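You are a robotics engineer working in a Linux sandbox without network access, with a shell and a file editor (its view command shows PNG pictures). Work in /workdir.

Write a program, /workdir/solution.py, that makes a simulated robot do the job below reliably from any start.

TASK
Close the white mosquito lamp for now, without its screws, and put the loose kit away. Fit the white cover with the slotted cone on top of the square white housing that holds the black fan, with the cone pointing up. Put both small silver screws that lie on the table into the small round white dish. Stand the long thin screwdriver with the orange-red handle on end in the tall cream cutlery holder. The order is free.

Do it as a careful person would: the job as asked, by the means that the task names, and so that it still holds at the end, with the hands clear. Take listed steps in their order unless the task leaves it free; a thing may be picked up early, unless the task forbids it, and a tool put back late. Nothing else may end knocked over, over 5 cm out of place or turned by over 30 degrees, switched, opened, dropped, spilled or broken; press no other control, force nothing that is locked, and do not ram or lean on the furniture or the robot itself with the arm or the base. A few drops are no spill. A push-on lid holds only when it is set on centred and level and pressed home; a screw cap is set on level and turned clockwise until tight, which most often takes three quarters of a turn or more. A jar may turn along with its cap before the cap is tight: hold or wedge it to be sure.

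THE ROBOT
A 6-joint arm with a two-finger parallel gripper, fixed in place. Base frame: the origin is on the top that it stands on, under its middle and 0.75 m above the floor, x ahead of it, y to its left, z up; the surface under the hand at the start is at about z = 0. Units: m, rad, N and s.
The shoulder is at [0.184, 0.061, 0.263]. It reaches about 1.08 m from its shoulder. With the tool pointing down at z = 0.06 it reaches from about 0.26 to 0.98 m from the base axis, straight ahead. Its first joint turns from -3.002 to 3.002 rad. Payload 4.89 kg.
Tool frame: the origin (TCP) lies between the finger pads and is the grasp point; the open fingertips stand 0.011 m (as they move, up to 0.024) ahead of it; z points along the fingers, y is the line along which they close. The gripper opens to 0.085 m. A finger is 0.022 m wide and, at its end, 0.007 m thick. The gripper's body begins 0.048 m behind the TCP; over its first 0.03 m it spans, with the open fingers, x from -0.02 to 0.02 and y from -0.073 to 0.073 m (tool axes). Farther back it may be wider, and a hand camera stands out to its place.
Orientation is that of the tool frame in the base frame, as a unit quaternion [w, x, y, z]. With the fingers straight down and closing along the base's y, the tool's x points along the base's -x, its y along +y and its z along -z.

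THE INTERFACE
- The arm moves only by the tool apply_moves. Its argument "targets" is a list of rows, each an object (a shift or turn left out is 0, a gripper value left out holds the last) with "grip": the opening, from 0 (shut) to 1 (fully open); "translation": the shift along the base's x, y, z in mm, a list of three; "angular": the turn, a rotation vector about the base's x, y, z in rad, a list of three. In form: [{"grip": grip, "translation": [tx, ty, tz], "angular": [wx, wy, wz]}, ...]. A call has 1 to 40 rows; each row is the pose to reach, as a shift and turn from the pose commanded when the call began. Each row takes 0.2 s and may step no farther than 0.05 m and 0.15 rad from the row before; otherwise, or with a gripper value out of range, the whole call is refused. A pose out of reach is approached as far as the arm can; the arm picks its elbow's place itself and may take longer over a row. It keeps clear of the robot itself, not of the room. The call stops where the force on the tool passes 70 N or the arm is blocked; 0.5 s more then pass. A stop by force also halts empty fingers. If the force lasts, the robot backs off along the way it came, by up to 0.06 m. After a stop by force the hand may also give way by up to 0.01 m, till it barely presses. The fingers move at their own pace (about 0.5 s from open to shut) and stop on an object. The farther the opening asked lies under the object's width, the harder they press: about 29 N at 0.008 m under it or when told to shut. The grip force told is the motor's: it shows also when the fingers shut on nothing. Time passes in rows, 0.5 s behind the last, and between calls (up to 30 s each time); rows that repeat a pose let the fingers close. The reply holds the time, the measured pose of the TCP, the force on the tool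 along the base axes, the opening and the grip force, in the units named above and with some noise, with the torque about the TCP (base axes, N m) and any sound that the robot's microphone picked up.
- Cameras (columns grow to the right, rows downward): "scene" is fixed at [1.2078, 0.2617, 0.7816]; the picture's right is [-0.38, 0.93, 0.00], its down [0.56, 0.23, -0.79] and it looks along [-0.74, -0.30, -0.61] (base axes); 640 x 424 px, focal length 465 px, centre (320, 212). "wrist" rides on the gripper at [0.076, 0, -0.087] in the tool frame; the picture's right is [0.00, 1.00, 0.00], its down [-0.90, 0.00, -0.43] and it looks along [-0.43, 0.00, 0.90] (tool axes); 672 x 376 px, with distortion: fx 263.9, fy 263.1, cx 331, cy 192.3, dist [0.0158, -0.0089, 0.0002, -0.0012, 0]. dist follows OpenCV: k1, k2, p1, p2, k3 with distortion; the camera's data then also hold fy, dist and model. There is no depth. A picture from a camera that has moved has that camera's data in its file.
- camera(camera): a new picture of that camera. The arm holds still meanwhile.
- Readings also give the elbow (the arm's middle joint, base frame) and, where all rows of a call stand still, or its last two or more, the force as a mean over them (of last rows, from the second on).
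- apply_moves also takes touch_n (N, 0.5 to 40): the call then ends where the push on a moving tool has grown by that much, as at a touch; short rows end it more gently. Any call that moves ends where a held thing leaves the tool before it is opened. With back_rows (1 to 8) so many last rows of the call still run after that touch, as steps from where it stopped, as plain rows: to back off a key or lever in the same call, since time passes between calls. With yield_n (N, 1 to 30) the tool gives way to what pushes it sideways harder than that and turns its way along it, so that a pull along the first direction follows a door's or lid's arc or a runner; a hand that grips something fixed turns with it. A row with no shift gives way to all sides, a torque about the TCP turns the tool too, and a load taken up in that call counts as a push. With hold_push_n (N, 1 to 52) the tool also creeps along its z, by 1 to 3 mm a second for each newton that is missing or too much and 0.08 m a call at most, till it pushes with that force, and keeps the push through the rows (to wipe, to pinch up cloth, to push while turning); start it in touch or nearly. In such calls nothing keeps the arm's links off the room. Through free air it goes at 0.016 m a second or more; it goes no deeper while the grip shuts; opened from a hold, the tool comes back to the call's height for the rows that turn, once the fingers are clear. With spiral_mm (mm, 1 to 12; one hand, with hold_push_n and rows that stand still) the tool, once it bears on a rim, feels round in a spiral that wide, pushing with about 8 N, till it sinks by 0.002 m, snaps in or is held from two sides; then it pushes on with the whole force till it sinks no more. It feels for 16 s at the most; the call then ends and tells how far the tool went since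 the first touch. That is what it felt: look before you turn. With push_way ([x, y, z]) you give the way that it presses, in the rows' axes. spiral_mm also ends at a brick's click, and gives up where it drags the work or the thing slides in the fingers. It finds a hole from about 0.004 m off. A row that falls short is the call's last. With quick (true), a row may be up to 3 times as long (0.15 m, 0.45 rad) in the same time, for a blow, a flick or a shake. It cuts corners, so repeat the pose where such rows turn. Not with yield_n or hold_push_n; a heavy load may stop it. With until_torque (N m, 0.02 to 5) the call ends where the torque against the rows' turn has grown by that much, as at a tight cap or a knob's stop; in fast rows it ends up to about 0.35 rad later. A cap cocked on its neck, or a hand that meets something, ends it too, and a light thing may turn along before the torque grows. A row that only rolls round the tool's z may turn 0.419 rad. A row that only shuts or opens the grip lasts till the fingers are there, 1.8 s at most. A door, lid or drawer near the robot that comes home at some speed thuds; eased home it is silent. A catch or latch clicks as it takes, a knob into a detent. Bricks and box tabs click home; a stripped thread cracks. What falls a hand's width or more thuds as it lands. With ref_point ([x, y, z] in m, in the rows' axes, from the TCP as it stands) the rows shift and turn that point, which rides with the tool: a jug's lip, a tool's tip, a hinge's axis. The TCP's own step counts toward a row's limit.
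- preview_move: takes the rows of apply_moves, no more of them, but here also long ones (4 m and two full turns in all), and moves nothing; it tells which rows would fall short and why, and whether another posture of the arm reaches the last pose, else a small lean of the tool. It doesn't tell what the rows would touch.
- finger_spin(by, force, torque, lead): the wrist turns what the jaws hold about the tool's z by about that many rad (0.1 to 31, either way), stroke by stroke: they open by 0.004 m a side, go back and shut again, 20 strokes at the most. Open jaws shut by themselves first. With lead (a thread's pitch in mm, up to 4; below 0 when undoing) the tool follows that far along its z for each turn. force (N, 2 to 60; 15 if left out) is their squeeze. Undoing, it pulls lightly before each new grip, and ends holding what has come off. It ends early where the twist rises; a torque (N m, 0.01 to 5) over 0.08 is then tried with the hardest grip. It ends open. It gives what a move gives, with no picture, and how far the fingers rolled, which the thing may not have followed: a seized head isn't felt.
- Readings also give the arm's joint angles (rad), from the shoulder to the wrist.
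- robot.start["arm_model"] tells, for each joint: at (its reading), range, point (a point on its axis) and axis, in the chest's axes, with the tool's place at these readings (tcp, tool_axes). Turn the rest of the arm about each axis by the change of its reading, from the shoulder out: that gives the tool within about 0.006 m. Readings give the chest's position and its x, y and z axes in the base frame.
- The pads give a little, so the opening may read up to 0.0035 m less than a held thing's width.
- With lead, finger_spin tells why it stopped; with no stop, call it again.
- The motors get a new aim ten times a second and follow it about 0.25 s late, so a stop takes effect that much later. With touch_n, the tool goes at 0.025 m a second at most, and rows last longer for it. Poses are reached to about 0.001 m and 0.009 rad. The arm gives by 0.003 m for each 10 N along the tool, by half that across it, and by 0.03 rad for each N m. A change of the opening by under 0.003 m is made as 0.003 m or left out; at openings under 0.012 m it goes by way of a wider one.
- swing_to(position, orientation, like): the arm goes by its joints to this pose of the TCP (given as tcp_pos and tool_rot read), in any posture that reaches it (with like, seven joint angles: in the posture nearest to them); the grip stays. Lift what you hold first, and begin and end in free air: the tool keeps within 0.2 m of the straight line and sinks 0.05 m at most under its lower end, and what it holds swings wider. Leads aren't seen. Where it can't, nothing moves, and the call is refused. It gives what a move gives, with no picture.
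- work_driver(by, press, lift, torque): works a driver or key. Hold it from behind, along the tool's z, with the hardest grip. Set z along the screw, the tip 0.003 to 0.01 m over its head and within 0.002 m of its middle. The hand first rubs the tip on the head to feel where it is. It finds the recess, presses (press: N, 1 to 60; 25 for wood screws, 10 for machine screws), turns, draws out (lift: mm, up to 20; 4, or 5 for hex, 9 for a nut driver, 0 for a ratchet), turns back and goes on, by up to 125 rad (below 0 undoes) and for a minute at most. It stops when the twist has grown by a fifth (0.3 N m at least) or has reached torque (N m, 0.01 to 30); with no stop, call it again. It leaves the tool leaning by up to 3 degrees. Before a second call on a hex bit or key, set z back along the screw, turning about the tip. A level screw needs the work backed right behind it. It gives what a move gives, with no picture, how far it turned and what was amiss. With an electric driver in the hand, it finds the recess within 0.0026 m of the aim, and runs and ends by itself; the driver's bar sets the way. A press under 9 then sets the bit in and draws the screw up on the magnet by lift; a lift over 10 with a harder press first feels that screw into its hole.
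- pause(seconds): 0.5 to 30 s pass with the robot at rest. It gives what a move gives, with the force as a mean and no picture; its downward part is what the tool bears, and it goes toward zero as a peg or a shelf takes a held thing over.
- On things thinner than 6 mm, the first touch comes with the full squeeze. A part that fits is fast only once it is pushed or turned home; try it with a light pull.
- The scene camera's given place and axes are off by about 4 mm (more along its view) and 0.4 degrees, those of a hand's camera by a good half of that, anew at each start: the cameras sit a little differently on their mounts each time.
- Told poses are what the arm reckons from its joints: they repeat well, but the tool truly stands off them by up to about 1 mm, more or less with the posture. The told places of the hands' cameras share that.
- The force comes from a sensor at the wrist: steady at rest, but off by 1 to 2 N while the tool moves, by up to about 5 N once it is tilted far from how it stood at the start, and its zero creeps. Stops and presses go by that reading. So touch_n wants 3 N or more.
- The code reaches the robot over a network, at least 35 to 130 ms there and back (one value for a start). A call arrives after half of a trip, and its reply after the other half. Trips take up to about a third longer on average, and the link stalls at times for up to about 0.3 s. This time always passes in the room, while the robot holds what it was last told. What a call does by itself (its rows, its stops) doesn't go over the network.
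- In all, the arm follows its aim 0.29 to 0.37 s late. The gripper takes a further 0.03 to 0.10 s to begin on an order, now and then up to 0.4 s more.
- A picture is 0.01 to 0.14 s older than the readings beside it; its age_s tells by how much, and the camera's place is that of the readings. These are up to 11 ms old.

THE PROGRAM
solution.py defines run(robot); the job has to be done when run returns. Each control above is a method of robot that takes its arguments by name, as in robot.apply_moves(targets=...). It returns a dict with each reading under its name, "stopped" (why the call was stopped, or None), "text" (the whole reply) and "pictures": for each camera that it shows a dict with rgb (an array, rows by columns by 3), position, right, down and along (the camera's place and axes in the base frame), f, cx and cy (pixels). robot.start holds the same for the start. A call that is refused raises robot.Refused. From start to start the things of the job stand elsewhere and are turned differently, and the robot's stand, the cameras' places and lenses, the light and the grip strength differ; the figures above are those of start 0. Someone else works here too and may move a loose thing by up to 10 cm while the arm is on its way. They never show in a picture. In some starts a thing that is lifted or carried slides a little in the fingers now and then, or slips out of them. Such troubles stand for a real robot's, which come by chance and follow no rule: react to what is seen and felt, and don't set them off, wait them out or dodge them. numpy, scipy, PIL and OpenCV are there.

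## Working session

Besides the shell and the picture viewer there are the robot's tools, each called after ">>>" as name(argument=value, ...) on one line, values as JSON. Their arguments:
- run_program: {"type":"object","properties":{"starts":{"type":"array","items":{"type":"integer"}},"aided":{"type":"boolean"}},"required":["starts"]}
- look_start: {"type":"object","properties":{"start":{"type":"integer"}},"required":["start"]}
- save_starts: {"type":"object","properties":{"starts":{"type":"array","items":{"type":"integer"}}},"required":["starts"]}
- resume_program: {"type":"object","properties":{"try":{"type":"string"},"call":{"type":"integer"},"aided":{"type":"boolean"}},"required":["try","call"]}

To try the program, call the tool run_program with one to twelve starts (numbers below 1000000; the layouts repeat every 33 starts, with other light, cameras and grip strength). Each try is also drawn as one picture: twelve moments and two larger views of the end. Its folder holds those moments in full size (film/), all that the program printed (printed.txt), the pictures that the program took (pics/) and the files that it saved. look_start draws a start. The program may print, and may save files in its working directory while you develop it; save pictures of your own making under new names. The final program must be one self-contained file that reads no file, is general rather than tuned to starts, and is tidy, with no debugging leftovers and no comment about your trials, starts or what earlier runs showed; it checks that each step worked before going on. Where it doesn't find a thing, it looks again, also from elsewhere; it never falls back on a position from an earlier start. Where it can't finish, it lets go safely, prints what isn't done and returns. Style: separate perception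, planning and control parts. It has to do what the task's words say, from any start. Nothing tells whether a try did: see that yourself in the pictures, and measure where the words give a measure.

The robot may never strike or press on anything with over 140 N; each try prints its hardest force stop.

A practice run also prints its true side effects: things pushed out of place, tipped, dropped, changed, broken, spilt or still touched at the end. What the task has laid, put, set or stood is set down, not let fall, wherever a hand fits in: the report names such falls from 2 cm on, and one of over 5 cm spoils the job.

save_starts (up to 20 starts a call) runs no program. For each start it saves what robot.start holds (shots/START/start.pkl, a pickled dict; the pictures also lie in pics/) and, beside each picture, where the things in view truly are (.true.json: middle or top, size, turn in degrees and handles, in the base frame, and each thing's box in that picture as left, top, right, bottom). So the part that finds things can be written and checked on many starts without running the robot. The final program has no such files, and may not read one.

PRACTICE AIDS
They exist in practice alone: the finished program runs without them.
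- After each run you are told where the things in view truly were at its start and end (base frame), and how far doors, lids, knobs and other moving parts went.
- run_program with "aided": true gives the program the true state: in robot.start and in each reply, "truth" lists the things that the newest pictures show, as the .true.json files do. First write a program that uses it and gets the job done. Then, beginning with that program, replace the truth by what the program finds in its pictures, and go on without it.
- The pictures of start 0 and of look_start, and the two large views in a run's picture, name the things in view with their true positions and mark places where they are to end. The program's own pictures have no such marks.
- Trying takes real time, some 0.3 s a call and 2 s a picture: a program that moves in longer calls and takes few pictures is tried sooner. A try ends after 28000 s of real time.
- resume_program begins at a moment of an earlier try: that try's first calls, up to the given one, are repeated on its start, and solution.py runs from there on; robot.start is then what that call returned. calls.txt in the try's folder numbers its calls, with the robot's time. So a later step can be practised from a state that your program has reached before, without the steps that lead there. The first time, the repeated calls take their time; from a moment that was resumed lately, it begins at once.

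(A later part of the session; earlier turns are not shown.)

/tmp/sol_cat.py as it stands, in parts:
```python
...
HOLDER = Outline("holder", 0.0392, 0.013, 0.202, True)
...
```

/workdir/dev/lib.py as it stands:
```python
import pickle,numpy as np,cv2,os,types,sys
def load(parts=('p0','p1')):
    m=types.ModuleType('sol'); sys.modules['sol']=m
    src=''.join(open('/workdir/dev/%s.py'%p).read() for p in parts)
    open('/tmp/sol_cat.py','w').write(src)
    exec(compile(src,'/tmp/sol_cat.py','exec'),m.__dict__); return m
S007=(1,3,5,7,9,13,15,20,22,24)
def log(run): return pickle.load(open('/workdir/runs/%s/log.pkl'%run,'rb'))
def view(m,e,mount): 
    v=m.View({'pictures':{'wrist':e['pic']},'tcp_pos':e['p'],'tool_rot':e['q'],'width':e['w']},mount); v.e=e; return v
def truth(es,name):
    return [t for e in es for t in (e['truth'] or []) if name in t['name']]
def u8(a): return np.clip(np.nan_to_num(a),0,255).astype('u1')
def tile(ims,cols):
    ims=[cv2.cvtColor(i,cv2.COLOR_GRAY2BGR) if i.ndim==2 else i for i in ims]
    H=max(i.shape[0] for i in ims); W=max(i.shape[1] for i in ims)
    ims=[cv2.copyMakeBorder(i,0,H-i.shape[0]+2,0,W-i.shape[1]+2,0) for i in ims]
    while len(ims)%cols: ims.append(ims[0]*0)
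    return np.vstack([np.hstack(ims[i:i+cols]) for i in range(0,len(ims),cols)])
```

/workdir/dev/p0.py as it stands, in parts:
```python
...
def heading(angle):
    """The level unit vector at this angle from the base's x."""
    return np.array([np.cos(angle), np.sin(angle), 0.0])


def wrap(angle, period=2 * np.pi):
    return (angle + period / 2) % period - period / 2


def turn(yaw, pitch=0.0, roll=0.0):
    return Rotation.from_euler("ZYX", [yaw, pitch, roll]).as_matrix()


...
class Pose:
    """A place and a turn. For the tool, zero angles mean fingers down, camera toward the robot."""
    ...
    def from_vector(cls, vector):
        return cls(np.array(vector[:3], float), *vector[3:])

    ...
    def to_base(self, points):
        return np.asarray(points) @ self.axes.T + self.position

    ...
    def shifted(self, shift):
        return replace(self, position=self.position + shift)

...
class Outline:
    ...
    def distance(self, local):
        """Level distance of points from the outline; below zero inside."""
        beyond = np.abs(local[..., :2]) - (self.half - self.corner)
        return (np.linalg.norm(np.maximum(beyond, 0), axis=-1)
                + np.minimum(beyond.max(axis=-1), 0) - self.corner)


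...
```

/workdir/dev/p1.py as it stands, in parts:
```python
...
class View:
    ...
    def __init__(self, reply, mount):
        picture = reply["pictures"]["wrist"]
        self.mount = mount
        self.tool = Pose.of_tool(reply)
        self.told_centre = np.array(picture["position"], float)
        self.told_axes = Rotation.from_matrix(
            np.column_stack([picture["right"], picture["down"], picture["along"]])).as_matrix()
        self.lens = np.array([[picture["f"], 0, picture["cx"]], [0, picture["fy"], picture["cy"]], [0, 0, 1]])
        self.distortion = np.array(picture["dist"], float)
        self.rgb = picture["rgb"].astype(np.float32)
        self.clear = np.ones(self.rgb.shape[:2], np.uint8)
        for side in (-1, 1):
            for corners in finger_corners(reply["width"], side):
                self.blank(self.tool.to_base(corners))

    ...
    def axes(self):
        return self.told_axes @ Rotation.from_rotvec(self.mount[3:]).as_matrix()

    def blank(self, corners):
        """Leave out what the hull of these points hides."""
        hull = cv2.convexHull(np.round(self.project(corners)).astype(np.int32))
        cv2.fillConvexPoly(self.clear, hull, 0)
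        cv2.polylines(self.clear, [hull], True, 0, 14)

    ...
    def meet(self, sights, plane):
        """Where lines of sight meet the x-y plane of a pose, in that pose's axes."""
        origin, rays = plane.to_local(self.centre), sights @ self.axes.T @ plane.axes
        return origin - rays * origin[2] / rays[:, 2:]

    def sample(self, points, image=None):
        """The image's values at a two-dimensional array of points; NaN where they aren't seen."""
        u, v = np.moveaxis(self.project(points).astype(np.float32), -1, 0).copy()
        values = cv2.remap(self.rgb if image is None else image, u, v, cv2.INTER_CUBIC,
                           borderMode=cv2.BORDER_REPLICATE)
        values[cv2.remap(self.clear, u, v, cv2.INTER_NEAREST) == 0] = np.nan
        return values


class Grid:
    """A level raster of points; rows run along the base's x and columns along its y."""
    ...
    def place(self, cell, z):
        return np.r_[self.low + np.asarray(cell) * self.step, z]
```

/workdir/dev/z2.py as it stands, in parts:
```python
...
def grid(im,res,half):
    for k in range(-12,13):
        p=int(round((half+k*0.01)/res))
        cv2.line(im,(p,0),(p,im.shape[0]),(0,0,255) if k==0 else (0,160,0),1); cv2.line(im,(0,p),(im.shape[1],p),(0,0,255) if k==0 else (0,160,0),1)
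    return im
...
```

View /workdir/dev/m1.png

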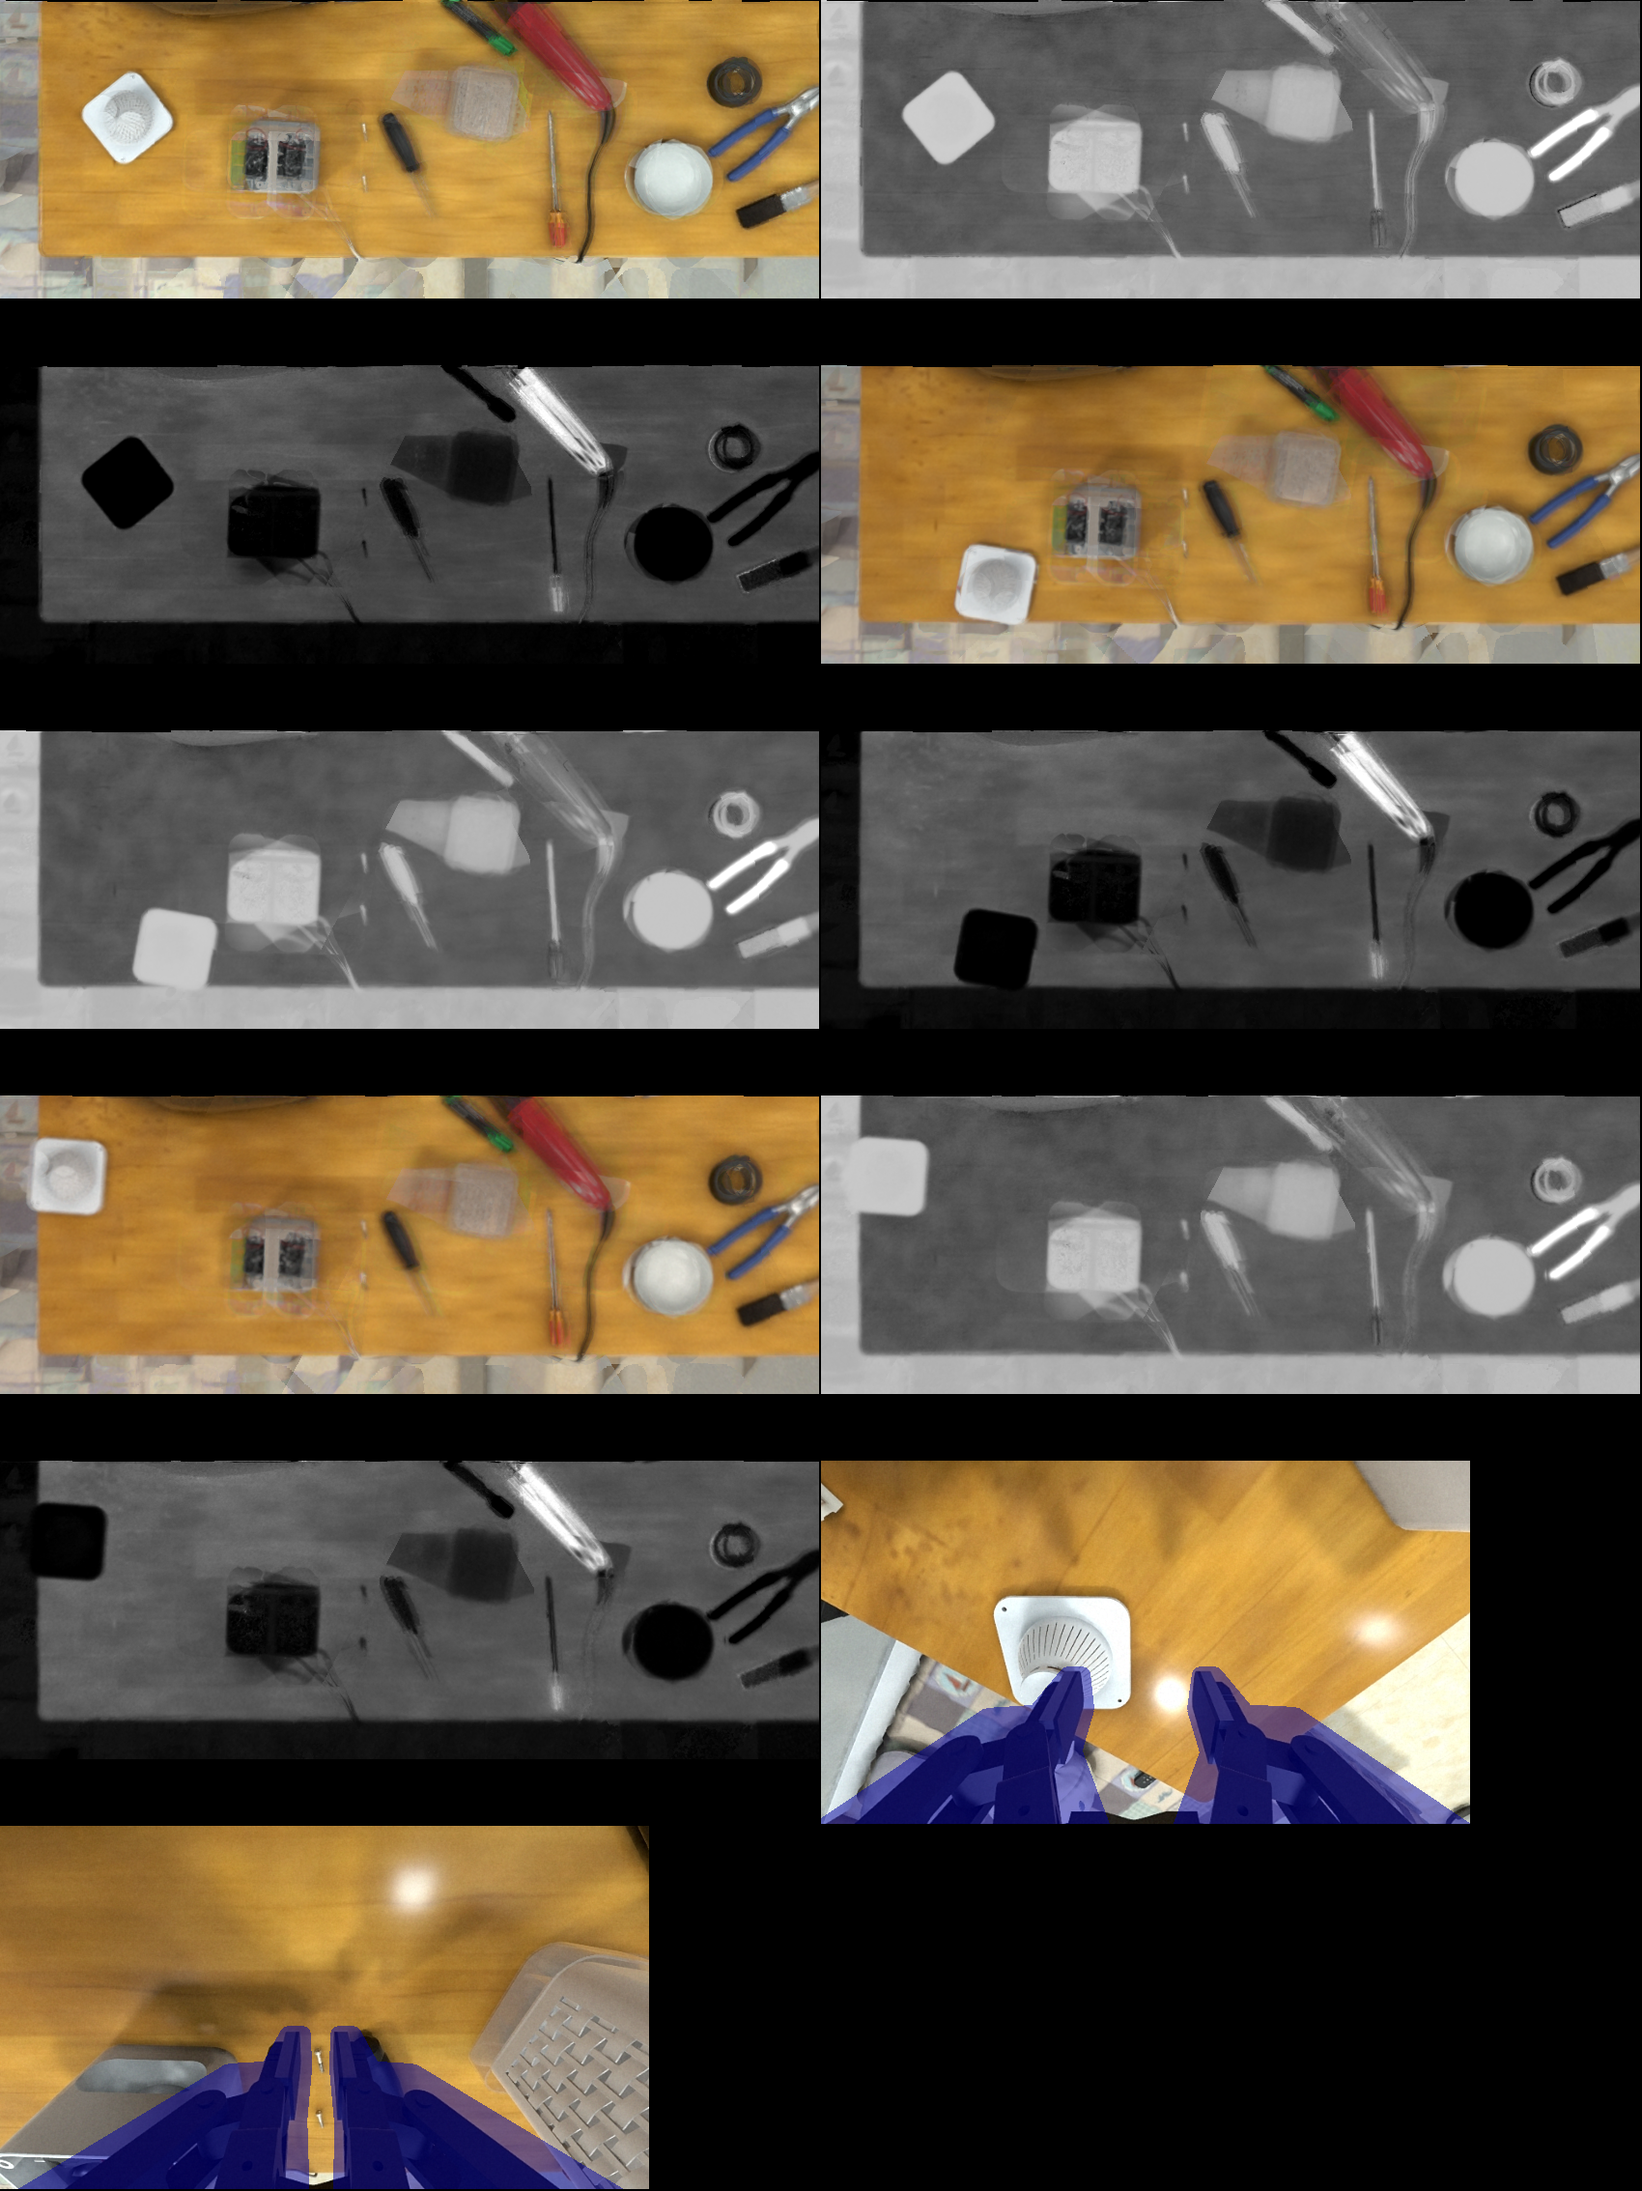

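```bash
cd /workdir; python3 - <<'E'
s=open('dev/p1.py').read()
s=s.replace("cv2.polylines(self.clear, [hull], True, 0, 14)","cv2.polylines(self.clear, [hull], True, 0, 8)")
s=s.replace("""        self.clear = np.ones""","""        self.light = np.log(self.rgb[..., 2] + 20)
        self.clear = np.ones""")
s=s.replace('''    def sample(self, points, image=None):''','''    def pixel_size(self, point):
        return np.linalg.norm(point - self.centre) / self.lens[0, 0]

    def is_steep(self, points):
        """Whether points are seen from well above."""
        rays = self.centre - points
        return rays[..., 2] > 0.62 * np.linalg.norm(rays, axis=-1)

    def sample(self, points, image):''')
s=s.replace("""cv2.remap(self.rgb if image is None else image, u, v, cv2.INTER_CUBIC,
                           borderMode=cv2.BORDER_REPLICATE)""","cv2.remap(image, u, v, cv2.INTER_CUBIC, borderMode=cv2.BORDER_REPLICATE)")
open('dev/p1.py','w').write(s)
E
cat > dev/p2.py <<'E'


def shift_image(image, offset):
    """The image as it is read at this offset in cells; NaN where that lies outside."""
    matrix = np.array([[1, 0, -offset[1]], [0, 1, -offset[0]]], np.float32)
    return cv2.warpAffine(image, matrix, image.shape[::-1], borderValue=np.nan)


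def mean_seen(layers, fill=0.0):
    """The mean over the first axis of all that isn't NaN."""
    layers = np.asarray(layers)
    count = np.isfinite(layers).sum(axis=0)
    return np.where(count > 0, np.nansum(layers, axis=0) / np.maximum(count, 1), fill).astype(np.float32)


def edge_strength(inside, on, outside, is_rim):
    """How well three readings across a line show a bright rim, or the edge of a bright plate."""
    return on - np.maximum(inside, outside) if is_rim else inside - outside


def propose_outlines(views, outline, grid, count=4):
    """Rough poses at which the views' edges follow the outline, best first."""
    plane = grid.points(outline.height)
    tops = [np.where(view.is_steep(plane), view.sample(plane, view.light), np.float32(np.nan)) for view in views]
    ways, margin = 16, int(1.5 * outline.half / grid.step)
    evidence = []
    for way in range(ways):
        across = heading(way * 2 * np.pi / ways) * 0.003 / grid.step
        strength = [edge_strength(shift_image(top, -across), top, shift_image(top, across), outline.is_rim)
                    for top in tops]
        mean = mean_seen(np.clip(np.array(strength) / (0.1 if outline.is_rim else 0.4), 0, 1))
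        evidence.append(np.pad(ndimage.maximum_filter(mean, 2), margin))

    points, normals = outline.points(48)
    yaws = np.radians(np.arange(0, 90, 5)) if outline.corner < outline.half else [0.0]
    scores = np.zeros((len(yaws), *grid.shape), np.float32)
    for score, yaw in zip(scores, yaws):
        cells = np.round(points @ turn(yaw).T / grid.step).astype(int) + margin
        angles = np.arctan2(normals[:, 1], normals[:, 0]) + yaw
        for (row, column, _), way in zip(cells, np.round(angles * ways / (2 * np.pi)).astype(int) % ways):
            score += evidence[way][row:row + grid.shape[0], column:column + grid.shape[1]]

    best = scores.max(axis=0)
    peaks = np.argwhere((best == ndimage.maximum_filter(best, margin)) & (best > 0.25 * len(points)))
    peaks = sorted(peaks, key=lambda cell: -best[tuple(cell)])[:count]
    return [Pose(grid.place(cell, outline.height), yaws[scores[:, cell[0], cell[1]].argmax()]) for cell in peaks]


def trace_outline(view, outline, pose, reach):
    """Seek the edge across the outline. Gives the sights to it, and the share that is in view."""
    points, normals = outline.points(120)
    points, normals = pose.to_base(points), normals @ pose.axes.T
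    step = view.pixel_size(pose.position) / 4
    gap = max(5, int(0.002 / step)) if outline.is_rim else 4
    offsets = np.arange(-int(reach / step) - gap - 1, int(reach / step) + gap + 2) * step
    profiles = view.sample(points[:, None] + normals[:, None] * offsets[:, None], view.rgb[..., 2])
    seen = np.isfinite(profiles).all(axis=1) & view.is_steep(points)
    points, normals, profiles = points[seen], normals[seen], profiles[seen]

    inside, on, outside = profiles[:, :-2 * gap], profiles[:, gap:-gap], profiles[:, 2 * gap:]
    strength = on - (inside + outside) / 2 if outline.is_rim else inside - outside
    rows, peak = np.arange(len(points)), strength[:, 1:-1].argmax(axis=1) + 1
    before, at, after = (strength[rows, peak + shift] for shift in (-1, 0, 1))
    contrast = edge_strength(inside, on, outside, outline.is_rim)[rows, peak] / (on[rows, peak] + 20)
    good = (contrast > (0.02 if outline.is_rim else 0.1)) & (at >= before) & (at >= after)
    offset = offsets[peak + gap] + step * (after - before) / np.maximum(2 * (2 * at - before - after), 1e-6)
    return view.sights((points + normals * offset[:, None])[good]), seen.mean()


def outline_errors(view, sights, outline, pose):
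    """How many pixels traced edge points lie off the outline."""
    return outline.distance(view.meet(sights, pose)) / view.pixel_size(pose.position)


@dataclass(frozen=True)
class Sighting:
    """A fitted pose, with the share of the outline in view and the share of that which edges bear out."""
    pose: Pose
    in_view: float
    support: float


LEVEL = np.array([1.0, 1.0, 0.0, 1.0, 0.0, 0.0])


def fit_outline(views, outline, guess, freedom=LEVEL, reaches=(0.006, 0.003, 0.0015)):
    """Fit the outline to the views' edges. Freedom is how far each value of the pose may stray."""
    pose, free = guess, freedom > 0

    def posed(change):
        vector = guess.vector
        vector[free] += change
        return Pose.from_vector(vector)

    def errors(change):
        off = [outline_errors(view, sights, outline, posed(change)) for view, (sights, _) in zip(views, traces)]
        return np.concatenate(off + [change / freedom[free]])

    for reach in reaches:
        traces = [trace_outline(view, outline, pose, max(reach, 1.5 * view.pixel_size(pose.position)))
                  for view in views]
        start = (pose.vector - guess.vector)[free]
        pose = posed(least_squares(errors, start, loss="cauchy", f_scale=0.7, x_scale="jac", max_nfev=20).x)

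    borne_out = [np.sum(np.abs(outline_errors(view, sights, outline, pose)) < 1.2) / 120
                 for view, (sights, _) in zip(views, traces)]
    best = int(np.argmax(borne_out))
    return Sighting(pose, traces[best][1], borne_out[best] / max(traces[best][1], 1e-6))
E
cat > dev/t1.py <<'E'
import sys,time; sys.path.insert(0,'dev')
from lib import *
m=load(('p0','p1','p2'))
for s in S007:
    L=log('007_start%d'%s); es=[e for e in L if e['tag']=='survey']; V=[view(m,e,np.zeros(6)) for e in es]
    g=m.Grid((0.3,-0.7),(0.9,0.7),0.002)
    for o,n in ((m.COVER,'cover'),(m.HOUSING,'housing'),(m.HOLDER,'holder'),(m.DISH,'dish')):
        t0=time.time(); c=m.propose_outlines(V,o,g); t1=time.time()
        T=truth(es,n)[0]; r=[]
        for p in c:
            f=m.fit_outline(V,o,p); d=(f.pose.position-T['centre'])[:2]*1000
            r.append('[%s %.0f,%.0f y%.0f v%.2f s%.2f]'%('*' if np.hypot(*d)<15 else ' ',*d,np.degrees(m.wrap(f.pose.yaw-np.radians(T['yaw']),np.pi/2)),f.in_view,f.support))
        print(s,n,'%.1f %.1f'%(t1-t0,time.time()-t1),*r)
E
python3 dev/t1.py
```

```text
1 cover 0.4 0.2 [* -1,-2 y0 v1.00 s1.00] [  13,704 y5 v1.00 s0.38] [  -15,180 y-21 v1.00 s0.57] [  -13,818 y14 v1.00 s0.44]
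1 housing 0.4 0.2 [* -1,-1 y0 v1.00 s0.85] [  -124,872 y13 v1.00 s0.26] [  -67,855 y3 v1.00 s0.34] [  -216,849 y16 v0.37 s0.34]
1 holder 0.3 0.2 [  -58,558 y9 v1.00 s0.37] [  9,558 y9 v1.00 s0.36] [  -8,-21 y0 v1.00 s0.48] [  -37,69 y-31 v1.00 s0.23]
1 dish 0.3 0.2 [* -1,-4 y0 v1.00 s1.00] [  -13,-703 y0 v1.00 s0.33] [  -100,-254 y-0 v1.00 s0.37] [  -14,150 y0 v1.00 s0.25]
3 cover 0.3 0.2 [* -2,-1 y0 v1.00 s1.00] [* -2,-1 y0 v1.00 s1.00] [* -2,-1 y0 v1.00 s1.00] [* -2,-1 y0 v1.00 s1.00]
3 housing 0.4 0.2 [* -3,-0 y0 v1.00 s0.98] [  -130,861 y3 v1.00 s0.55] [  -72,855 y3 v1.00 s0.49] [  92,-12 y-0 v1.00 s0.40]
3 holder 0.3 0.2 [  -44,573 y10 v1.00 s0.62] [  6,573 y9 v1.00 s0.56] [  109,544 y25 v1.00 s0.47] [  -47,66 y-39 v1.00 s0.47]
3 dish 0.3 0.2 [* -2,-1 y0 v1.00 s1.00] [  -80,-722 y-0 v1.00 s0.30] [  -100,-250 y-0 v0.66 s0.62] [  -18,159 y-0 v1.00 s0.33]
5 cover 0.3 0.2 [* -2,-5 y1 v1.00 s1.00] [  -131,537 y-33 v1.00 s0.57] [  -57,913 y9 v1.00 s0.51] [  -60,270 y-27 v1.00 s0.62]
5 housing 0.3 0.2 [* -3,-3 y0 v1.00 s0.97] [  -129,814 y3 v1.00 s0.47] [  -12,92 y0 v1.00 s0.36] [  92,-23 y-0 v1.00 s0.38]
5 holder 0.3 0.3 [  -54,539 y18 v1.00 s0.39] [  11,584 y8 v1.00 s0.35] [* -5,2 y-0 v1.00 s0.41] [  18,386 y30 v1.00 s0.23]
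5 dish 0.3 0.2 [* -2,-4 y12 v1.00 s1.00] [  -31,-768 y12 v1.00 s0.33] [  -74,181 y12 v1.00 s0.28] [  -88,-478 y12 v1.00 s0.37]
7 cover 0.4 0.2 [* 3,2 y0 v1.00 s1.00] [  -58,281 y-0 v1.00 s0.65] [  -31,802 y24 v1.00 s0.34] [  -57,916 y35 v1.00 s0.45]
7 housing 0.4 0.2 [* 1,0 y1 v1.00 s0.96] [  -127,860 y3 v1.00 s0.44] [  -70,860 y3 v1.00 s0.35] [  -217,854 y16 v0.37 s0.43]
7 holder 0.4 0.3 [  -42,573 y9 v1.00 s0.57] [  17,563 y10 v1.00 s0.34] [  -36,71 y-30 v1.00 s0.26] [  -7,-18 y-0 v1.00 s0.57]
7 dish 0.3 0.3 [* 1,1 y-0 v1.00 s1.00] [  32,-789 y-0 v1.00 s0.33] [  -98,-250 y-0 v1.00 s0.39] [  -16,161 y0 v1.00 s0.21]
9 cover 0.4 0.2 [* -1,1 y-0 v1.00 s1.00] [  -60,263 y12 v1.00 s0.65] [  -30,788 y35 v1.00 s0.34] [  -56,904 y-43 v1.00 s0.48]
9 housing 0.4 0.2 [* -1,0 y0 v1.00 s0.92] [  -126,859 y3 v1.00 s0.38] [  -68,859 y4 v1.00 s0.43] [  -216,853 y15 v0.37 s0.45]
9 holder 0.4 0.3 [  -41,572 y9 v1.00 s0.55] [  9,562 y9 v1.00 s0.33] [  -8,-18 y0 v1.00 s0.53] [  -41,70 y-39 v1.00 s0.33]
9 dish 0.4 0.3 [* -1,-1 y0 v1.00 s1.00] [  26,-780 y0 v1.00 s0.35] [  -100,-252 y0 v1.00 s0.41] [  -15,157 y-0 v1.00 s0.22]
13 cover 0.4 0.3 [* -2,-2 y-1 v1.00 s1.00] [  -85,141 y6 v1.00 s0.65] [  -52,667 y-18 v1.00 s0.34] [  -80,781 y42 v1.00 s0.49]
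13 housing 0.4 0.3 [* -2,-2 y-0 v1.00 s0.91] [  -121,859 y9 v1.00 s0.33] [  -217,857 y15 v0.36 s0.58] [  -1,93 y-0 v1.00 s0.46]
13 holder 0.4 0.3 [  -58,575 y9 v1.00 s0.44] [  7,546 y1 v1.00 s0.39] [  -54,56 y-30 v0.97 s0.34] [* -4,8 y0 v1.00 s0.59]
13 dish 0.4 0.3 [* -0,-2 y-0 v1.00 s1.00] [  50,-657 y-0 v1.00 s0.39] [  -15,156 y-0 v1.00 s0.28] [  -99,-251 y-0 v1.00 s0.34]
15 cover 0.4 0.2 [* 1,-3 y-0 v1.00 s1.00] [  -142,542 y2 v1.00 s0.54] [  -70,916 y44 v1.00 s0.48] [  -71,277 y9 v1.00 s0.57]
15 housing 0.4 0.2 [* -0,-4 y0 v1.00 s0.93] [  -127,809 y9 v1.00 s0.31] [  94,-24 y0 v1.00 s0.36] [  2,91 y0 v1.00 s0.40]
15 holder 0.4 0.2 [  -39,527 y14 v1.00 s0.48] [  4,527 y5 v1.00 s0.35] [* -3,1 y0 v1.00 s0.68] [  -118,526 y15 v0.41 s0.67]
15 dish 0.3 0.2 [* -1,-3 y-1 v1.00 s1.00] [  -8,-776 y-1 v1.00 s0.41] [  -150,-242 y-1 v1.00 s0.35] [  -66,169 y-1 v1.00 s0.23]
20 cover 0.4 0.3 [* -3,-0 y1 v1.00 s1.00] [  -19,212 y18 v1.00 s0.66] [  -19,853 y-36 v1.00 s0.54] [  -8,899 y-24 v1.00 s0.42]
20 housing 0.4 0.3 [* -4,-0 y1 v1.00 s0.97] [  -125,861 y3 v1.00 s0.57] [  -33,857 y13 v1.00 s0.56] [  -223,855 y17 v0.33 s0.78]
20 holder 0.4 0.3 [  -46,573 y17 v1.00 s0.55] [  5,566 y8 v1.00 s0.59] [  -45,69 y-40 v1.00 s0.41] [* -6,6 y1 v1.00 s0.63]
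20 dish 0.4 0.3 [* -5,0 y12 v1.00 s0.96] [  -82,-687 y12 v1.00 s0.42] [  -86,195 y12 v1.00 s0.30] [  -169,-212 y12 v1.00 s0.42]
22 cover 0.4 0.2 [* -0,-2 y-0 v1.00 s1.00] [  104,285 y1 v1.00 s0.59] [  32,550 y-5 v1.00 s0.59] [  107,927 y38 v1.00 s0.54]
22 housing 0.4 0.3 [* 1,-1 y-0 v1.00 s0.88] [  -136,863 y3 v1.00 s0.52] [  -53,860 y-5 v1.00 s0.40] [  95,-14 y-0 v1.00 s0.42]
22 holder 0.5 0.3 [  -54,568 y21 v1.00 s0.33] [  13,570 y-2 v0.82 s0.34] [  -42,69 y-39 v1.00 s0.38] [  -6,-16 y-1 v1.00 s0.76]
22 dish 0.4 0.3 [* 2,-1 y0 v1.00 s1.00] [  -129,-804 y0 v1.00 s0.38] [  -15,159 y-0 v1.00 s0.28] [  -98,-243 y0 v1.00 s0.45]
24 cover 0.4 0.3 [* 0,-2 y1 v1.00 s1.00] [  92,276 y13 v1.00 s0.65] [  21,547 y8 v0.75 s0.83] [  93,919 y-41 v1.00 s0.49]
24 housing 0.4 0.3 [* 0,-3 y0 v1.00 s0.98] [  -129,864 y3 v1.00 s0.49] [  -56,861 y-3 v1.00 s0.43] [  95,-13 y-0 v0.99 s0.40]
24 holder 0.4 0.3 [  -59,567 y9 v1.00 s0.47] [  18,567 y9 v1.00 s0.45] [  -46,67 y-40 v1.00 s0.33] [* -6,7 y5 v1.00 s0.28]
24 dish 0.4 0.3 [* 0,0 y-2 v1.00 s0.94] [  -140,-775 y-2 v1.00 s0.44] [  -39,180 y-2 v1.00 s0.28] [  -122,-222 y-2 v1.00 s0.51]
```

```bash
cd /workdir; cat > dev/z3.py <<'E'
import sys,time; sys.path.insert(0,'dev')
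from lib import *
m=load(('p0','p1','p2')); ims=[]
for s in (9,15,24):
    L=log('007_start%d'%s); es=[e for e in L if e['tag'] in('survey','driverdone','driverhigh')]; V=[view(m,e,np.zeros(6)) for e in es]
    T=truth(es,'holder')[0]; P=m.Pose(np.array(T['centre'][:2]+[0.202]),np.radians(T['yaw']-90))
    for v in V:
        g=m.Grid((-0.07,-0.07),(0.07,0.07),0.0004); pts=P.to_base(g.points(0))
        im=v.sample(pts,v.rgb)
        if np.isfinite(im).mean()<0.6: continue
        im=u8(im[...,::-1]); q,_=m.HOLDER.points(48)
        for x,y,_ in q: cv2.circle(im,(int((y+.07)/.0004),int((x+.07)/.0004)),1,(0,0,255),-1)
        cv2.putText(im,'%d %s'%(s,np.round(v.centre,2)),(2,12),0,0.4,(255,0,0)); ims.append(im)
cv2.imwrite('dev/m1.png',tile(ims,5))
E
python3 dev/z3.py
```

```text
(no output)
```

View /workdir/dev/m1.png

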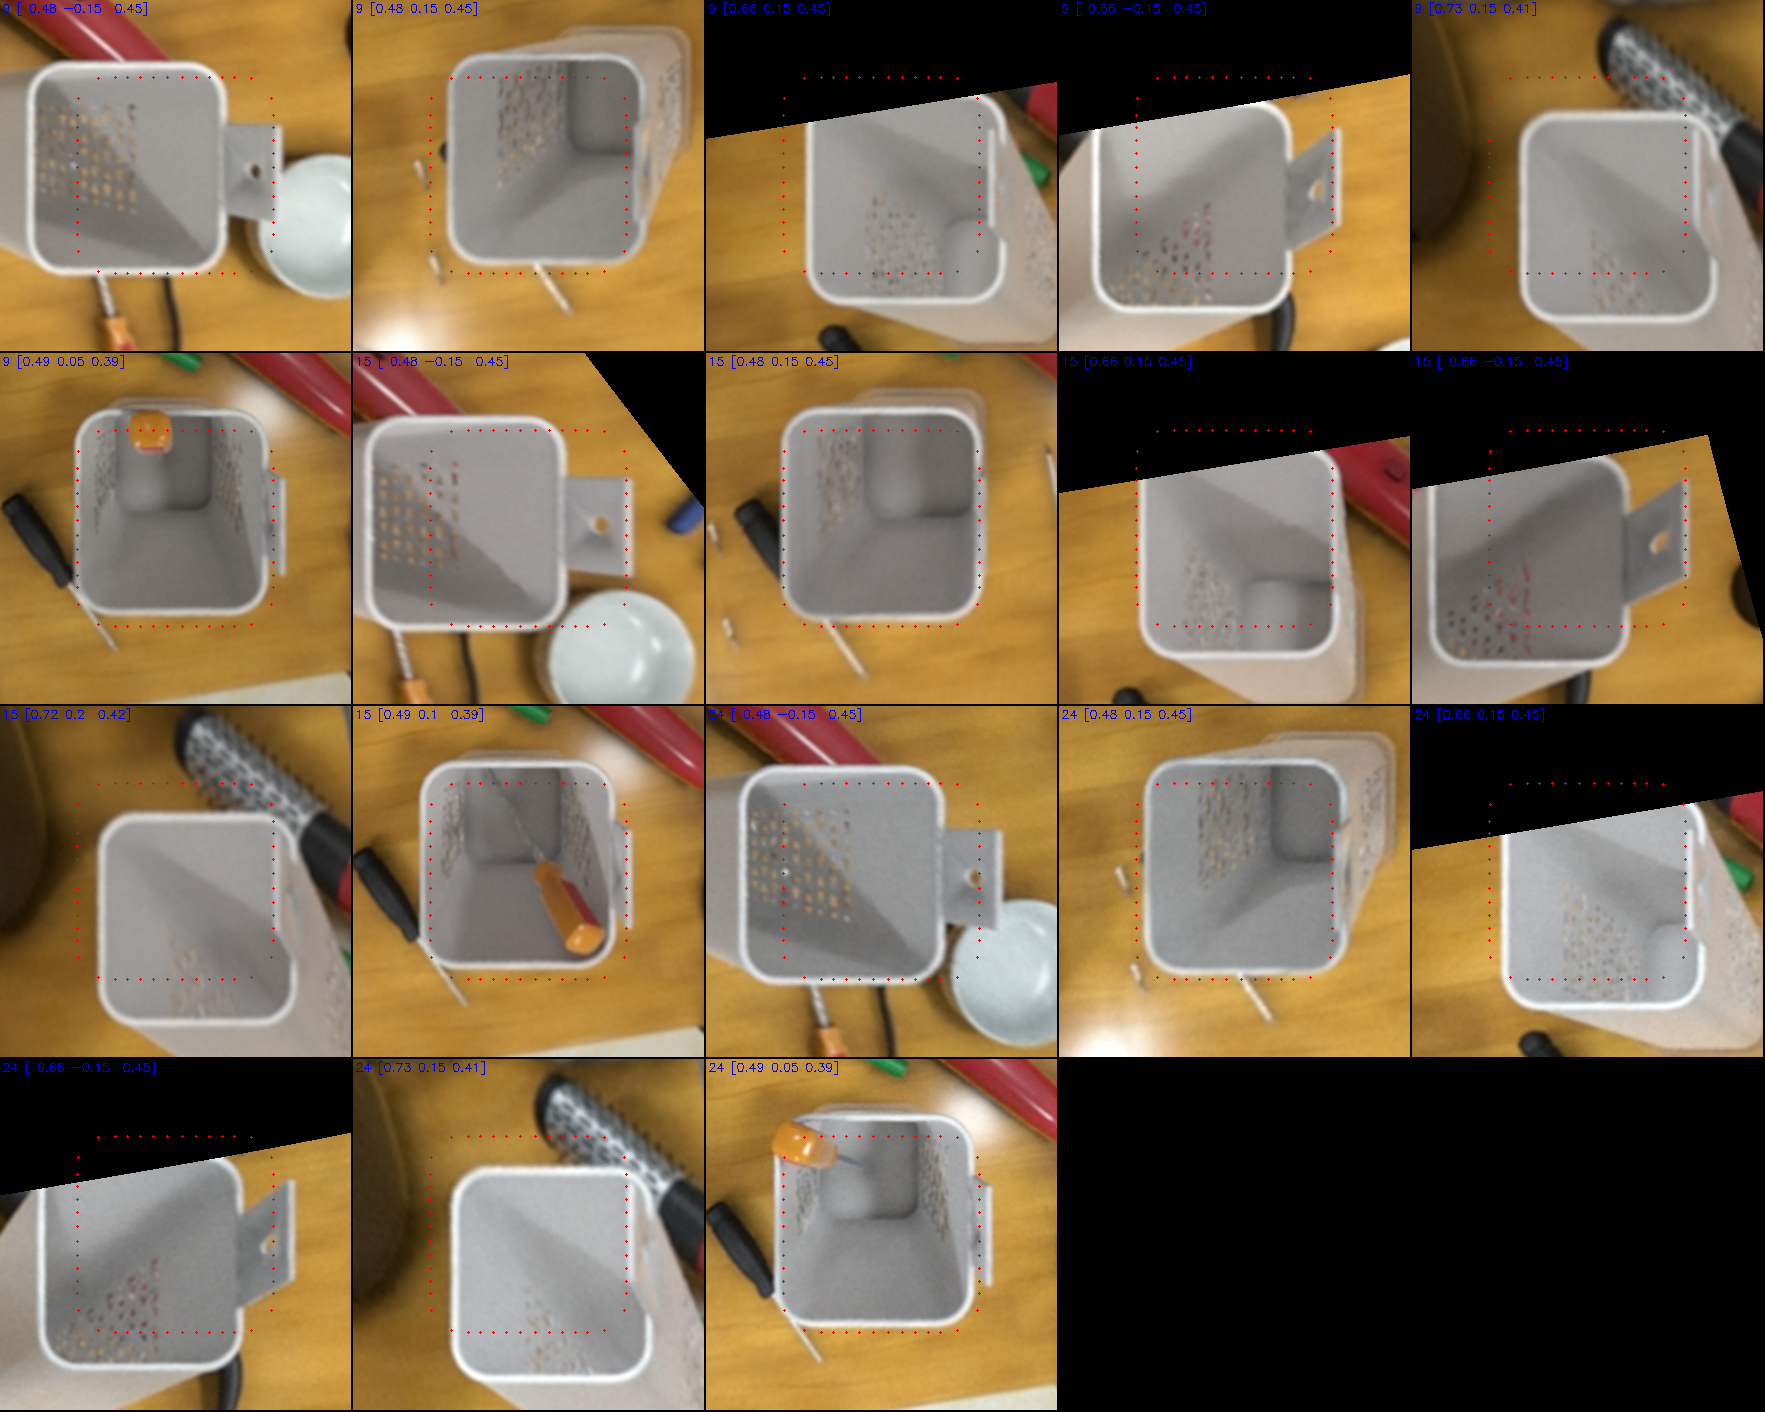

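```bash
cd /workdir; python3 - <<'E'
s=open('dev/p0.py').read()
i=s.index('@dataclass(frozen=True)\nclass Outline')
s=s[:i]+'''@dataclass(frozen=True)
class Outline:
    """The level, rounded rectangle by which a thing is recognised: a plate's edge or a wall's rim."""
    name: str
    half: tuple
    corner: float
    height: float
    is_rim: bool

    @property
    def core(self):
        return np.array([self.half[0] - self.corner, self.half[1] - self.corner, 0.0])

    @property
    def yaws(self):
        """The turns in which the outline looks different."""
        if not self.core.any():
            return np.zeros(1)
        return np.radians(np.arange(0, 90 if self.half[0] == self.half[1] else 180, 5))

    def points(self, count):
        """Points along the outline and their outward normals, in the thing's own axes."""
        points = np.array([heading((i + 0.5) * 2 * np.pi / count) for i in range(count)]) * max(self.half) * 1.1
        nearest = np.clip(points, -self.core, self.core)
        normals = points - nearest
        normals /= np.linalg.norm(normals, axis=1, keepdims=True)
        return nearest + self.corner * normals, normals

    def distance(self, local):
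        """Level distance of points from the outline; below zero inside."""
        beyond = np.abs(local[..., :2]) - self.core[:2]
        return (np.linalg.norm(np.maximum(beyond, 0), axis=-1)
                + np.minimum(beyond.max(axis=-1), 0) - self.corner)


COVER = Outline("cover", (0.0485, 0.0485), 0.017, 0.0075, False)
HOUSING = Outline("housing", (0.0475, 0.0475), 0.016, 0.080, True)
HOLDER = Outline("holder", (0.0445, 0.0415), 0.015, 0.179, True)
DISH = Outline("dish", (0.0495, 0.0495), 0.0495, 0.023, False)
'''
open('dev/p0.py','w').write(s)
s=open('dev/p2.py').read()
s=s.replace("int(1.5 * outline.half / grid.step)","int(1.5 * max(outline.half) / grid.step)")
s=s.replace("    yaws = np.radians(np.arange(0, 90, 5)) if outline.corner < outline.half else [0.0]\n","    yaws = outline.yaws\n")
s+='''

def calibrate_mount(views, found):
    """Correct the camera's mount so that all views agree on where the found outlines are."""
    mount, outlines = views[0].mount, list(found)
    spread = np.array([0.002] * 3 + [0.004] * 3)

    def apply(values):
        mount[:] = values[:6]
        return {outline: replace(found[outline].shifted([x, y, 0]), yaw=found[outline].yaw + yaw)
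                for outline, (x, y, yaw) in zip(outlines, values[6:].reshape(-1, 3))}

    def errors(values):
        poses = apply(values)
        off = [outline_errors(view, sights, outline, poses[outline]) for view, outline, sights in traces]
        return np.concatenate(off + [values[:6] / spread, values[6:]])

    values = np.r_[mount, np.zeros(3 * len(outlines))]
    for reach in (0.006, 0.003, 0.002):
        poses = apply(values)
        traces = [(view, outline, trace_outline(view, outline, poses[outline], reach)[0])
                  for view in views for outline in outlines]
        values = least_squares(errors, values, loss="cauchy", f_scale=0.7, x_scale="jac", max_nfev=20).x
    return apply(values)
'''
open('dev/p2.py','w').write(s)
E
cat > dev/t2.py <<'E'
import sys,time; sys.path.insert(0,'dev')
from lib import *
from scipy.optimize import least_squares
from dataclasses import replace
np.set_printoptions(precision=2,suppress=True,linewidth=200)
m=load(('p0','p1','p2'))
for s in S007:
    mount=np.zeros(6)
    L=log('007_start%d'%s); es=[e for e in L if e['tag'] in('survey','calib')]; V=[view(m,e,mount) for e in es]
    g=m.Grid((0.3,-0.7),(0.9,0.7),0.002); found={}; T={}
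    for o,n in ((m.COVER,'cover'),(m.HOUSING,'housing'),(m.HOLDER,'holder'),(m.DISH,'dish')):
        f=max((m.fit_outline(V[:8],o,p) for p in m.propose_outlines(V[:8],o,g)),key=lambda f:f.support*f.in_view); found[o]=f.pose; T[o]=truth(es,n)[0]
    t0=time.time(); P=m.calibrate_mount(V,found)
    print(s,'mount',mount*1000,'%.1f'%(time.time()-t0),[tuple(np.round((P[o].position-T[o]['centre'])[:2]*1000,1).tolist()) for o in P])
    out=[]
    for o in P:
        for it in range(2):
            tr=[(v,m.trace_outline(v,o if it==0 else oo,P[o] if it==0 else pp,0.003)[0]) for v in V]
            def mk(x):
                oo=replace(o,half=(x[0],x[1]),corner=x[2] if o.name!='dish' else min(x[0],x[1])); return oo,m.Pose(np.array(x[3:6]),x[6])
            def f(x):
                oo,pp=mk(x); return np.concatenate([m.outline_errors(v,sg,oo,pp) for v,sg in tr]+[[x[2]-o.corner,x[6]-P[o].yaw]])
            r=least_squares(f,np.r_[o.half,o.corner,P[o].position,P[o].yaw],loss='cauchy',f_scale=0.5,x_scale='jac'); oo,pp=mk(r.x)
        out.append('%s %s med%.2f'%(o.name,r.x[[0,1,2,5]]*1000,np.median(abs(r.fun))))
    print('    ',*out)
E
python3 dev/t2.py
```

```text
1 mount [ 1.57  0.15 -3.48 -2.1   1.8   0.49] 1.2 [(0.1, -0.5), (-0.7, -0.5), (-0.2, -1.7), (-0.4, -0.7)]
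     cover [48.54 48.82 17.81  8.59] med0.14 housing [47.49 47.46 16.39 79.81] med0.13 holder [ 45.3   42.26  15.23 178.98] med0.11 dish [50.6  50.54 49.5  21.8 ] med0.10
3 mount [ 2.09  1.98  0.52 -1.14 -2.29 -1.07] 1.2 [(0.8, -0.7), (-0.1, 0.4), (0.3, -1.7), (0.3, -0.1)]
     cover [48.41 48.28 17.2   8.29] med0.14 housing [47.52 47.56 16.22 79.86] med0.12 holder [ 45.29  42.27  15.09 179.14] med0.13 dish [50.32 50.17 49.5  21.92] med0.11
5 mount [ 1.35  1.82  3.16 -0.74  4.67  0.22] 1.4 [(0.5, -0.7), (0.1, -0.0), (1.1, -1.5), (0.5, -0.2)]
     cover [48.35 48.47 17.53  8.81] med0.12 housing [47.53 47.56 16.25 79.92] med0.14 holder [ 45.36  42.34  15.22 179.44] med0.20 dish [50.45 50.42 49.5  21.8 ] med0.13
7 mount [ 0.63 -0.08 -2.56  0.69 -2.54  3.26] 1.1 [(1.8, 0.6), (0.6, 0.3), (1.0, -1.0), (0.4, 1.0)]
     cover [48.68 48.58 17.74  7.83] med0.12 housing [47.57 47.55 16.28 79.86] med0.11 holder [ 45.45  42.33  15.23 178.92] med0.15 dish [50.54 50.45 49.5  21.49] med0.12
9 mount [-1.53 -1.07 -1.82 -3.01  0.47  1.84] 1.1 [(-1.3, -1.0), (-1.6, -1.4), (-0.5, -2.6), (-0.2, -1.8)]
     cover [48.76 48.75 17.87  7.99] med0.14 housing [47.4  47.39 16.24 79.94] med0.14 holder [ 45.31  42.31  15.34 179.14] med0.17 dish [50.51 50.45 49.5  22.09] med0.13
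13 mount [-1.83 -0.27  0.68 -3.77  5.71 -5.18] 1.2 [(0.5, -1.1), (-0.4, -1.3), (0.5, -2.4), (0.7, -1.2)]
     cover [48.63 48.36 17.4   8.89] med0.15 housing [47.53 47.52 16.41 79.82] med0.14 holder [ 45.28  42.21  15.2  178.95] med0.18 dish [50.58 50.49 49.5  21.38] med0.15
15 mount [ 3.47  1.32  0.38  1.33 -0.48  1.27] 1.5 [(1.3, 0.1), (0.4, -0.2), (1.2, -0.5), (-0.1, 0.3)]
     cover [48.52 48.67 17.75  8.61] med0.12 housing [47.57 47.54 16.34 79.88] med0.16 holder [ 45.42  42.39  15.48 179.19] med0.15 dish [50.56 50.59 49.5  21.48] med0.13
20 mount [-1.1   2.11  3.56 -1.31  2.62  6.88] 1.6 [(0.3, 0.5), (-0.7, 0.1), (-0.2, -1.3), (-1.1, 0.4)]
     cover [48.33 48.24 17.58  8.33] med0.14 housing [47.38 47.43 16.09 79.95] med0.15 holder [ 45.37  42.3   15.27 179.69] med0.16 dish [50.42 49.96 49.5  22.45] med0.17
22 mount [ 0.51 -2.9   2.39 -3.38  1.12 -1.57] 1.2 [(-0.1, -0.7), (-0.7, 0.1), (0.1, -2.0), (0.3, -0.9)]
     cover [48.65 48.65 17.57  8.48] med0.15 housing [47.49 47.49 16.44 79.86] med0.13 holder [ 45.33  42.28  15.35 179.07] med0.15 dish [50.69 50.65 49.5  21.69] med0.12
24 mount [ 2.19 -1.51  4.37 -0.95 -2.73 -1.62] 1.2 [(0.8, -0.3), (-0.1, -0.4), (11.7, 581.1), (-0.0, 0.1)]
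     cover [48.57 48.55 17.51  8.38] med0.13 housing [47.56 47.53 16.41 79.91] med0.11 holder [ 45.24  41.02  14.17 182.02] med0.16 dish [50.58 50.42 49.5  22.05] med0.13
```

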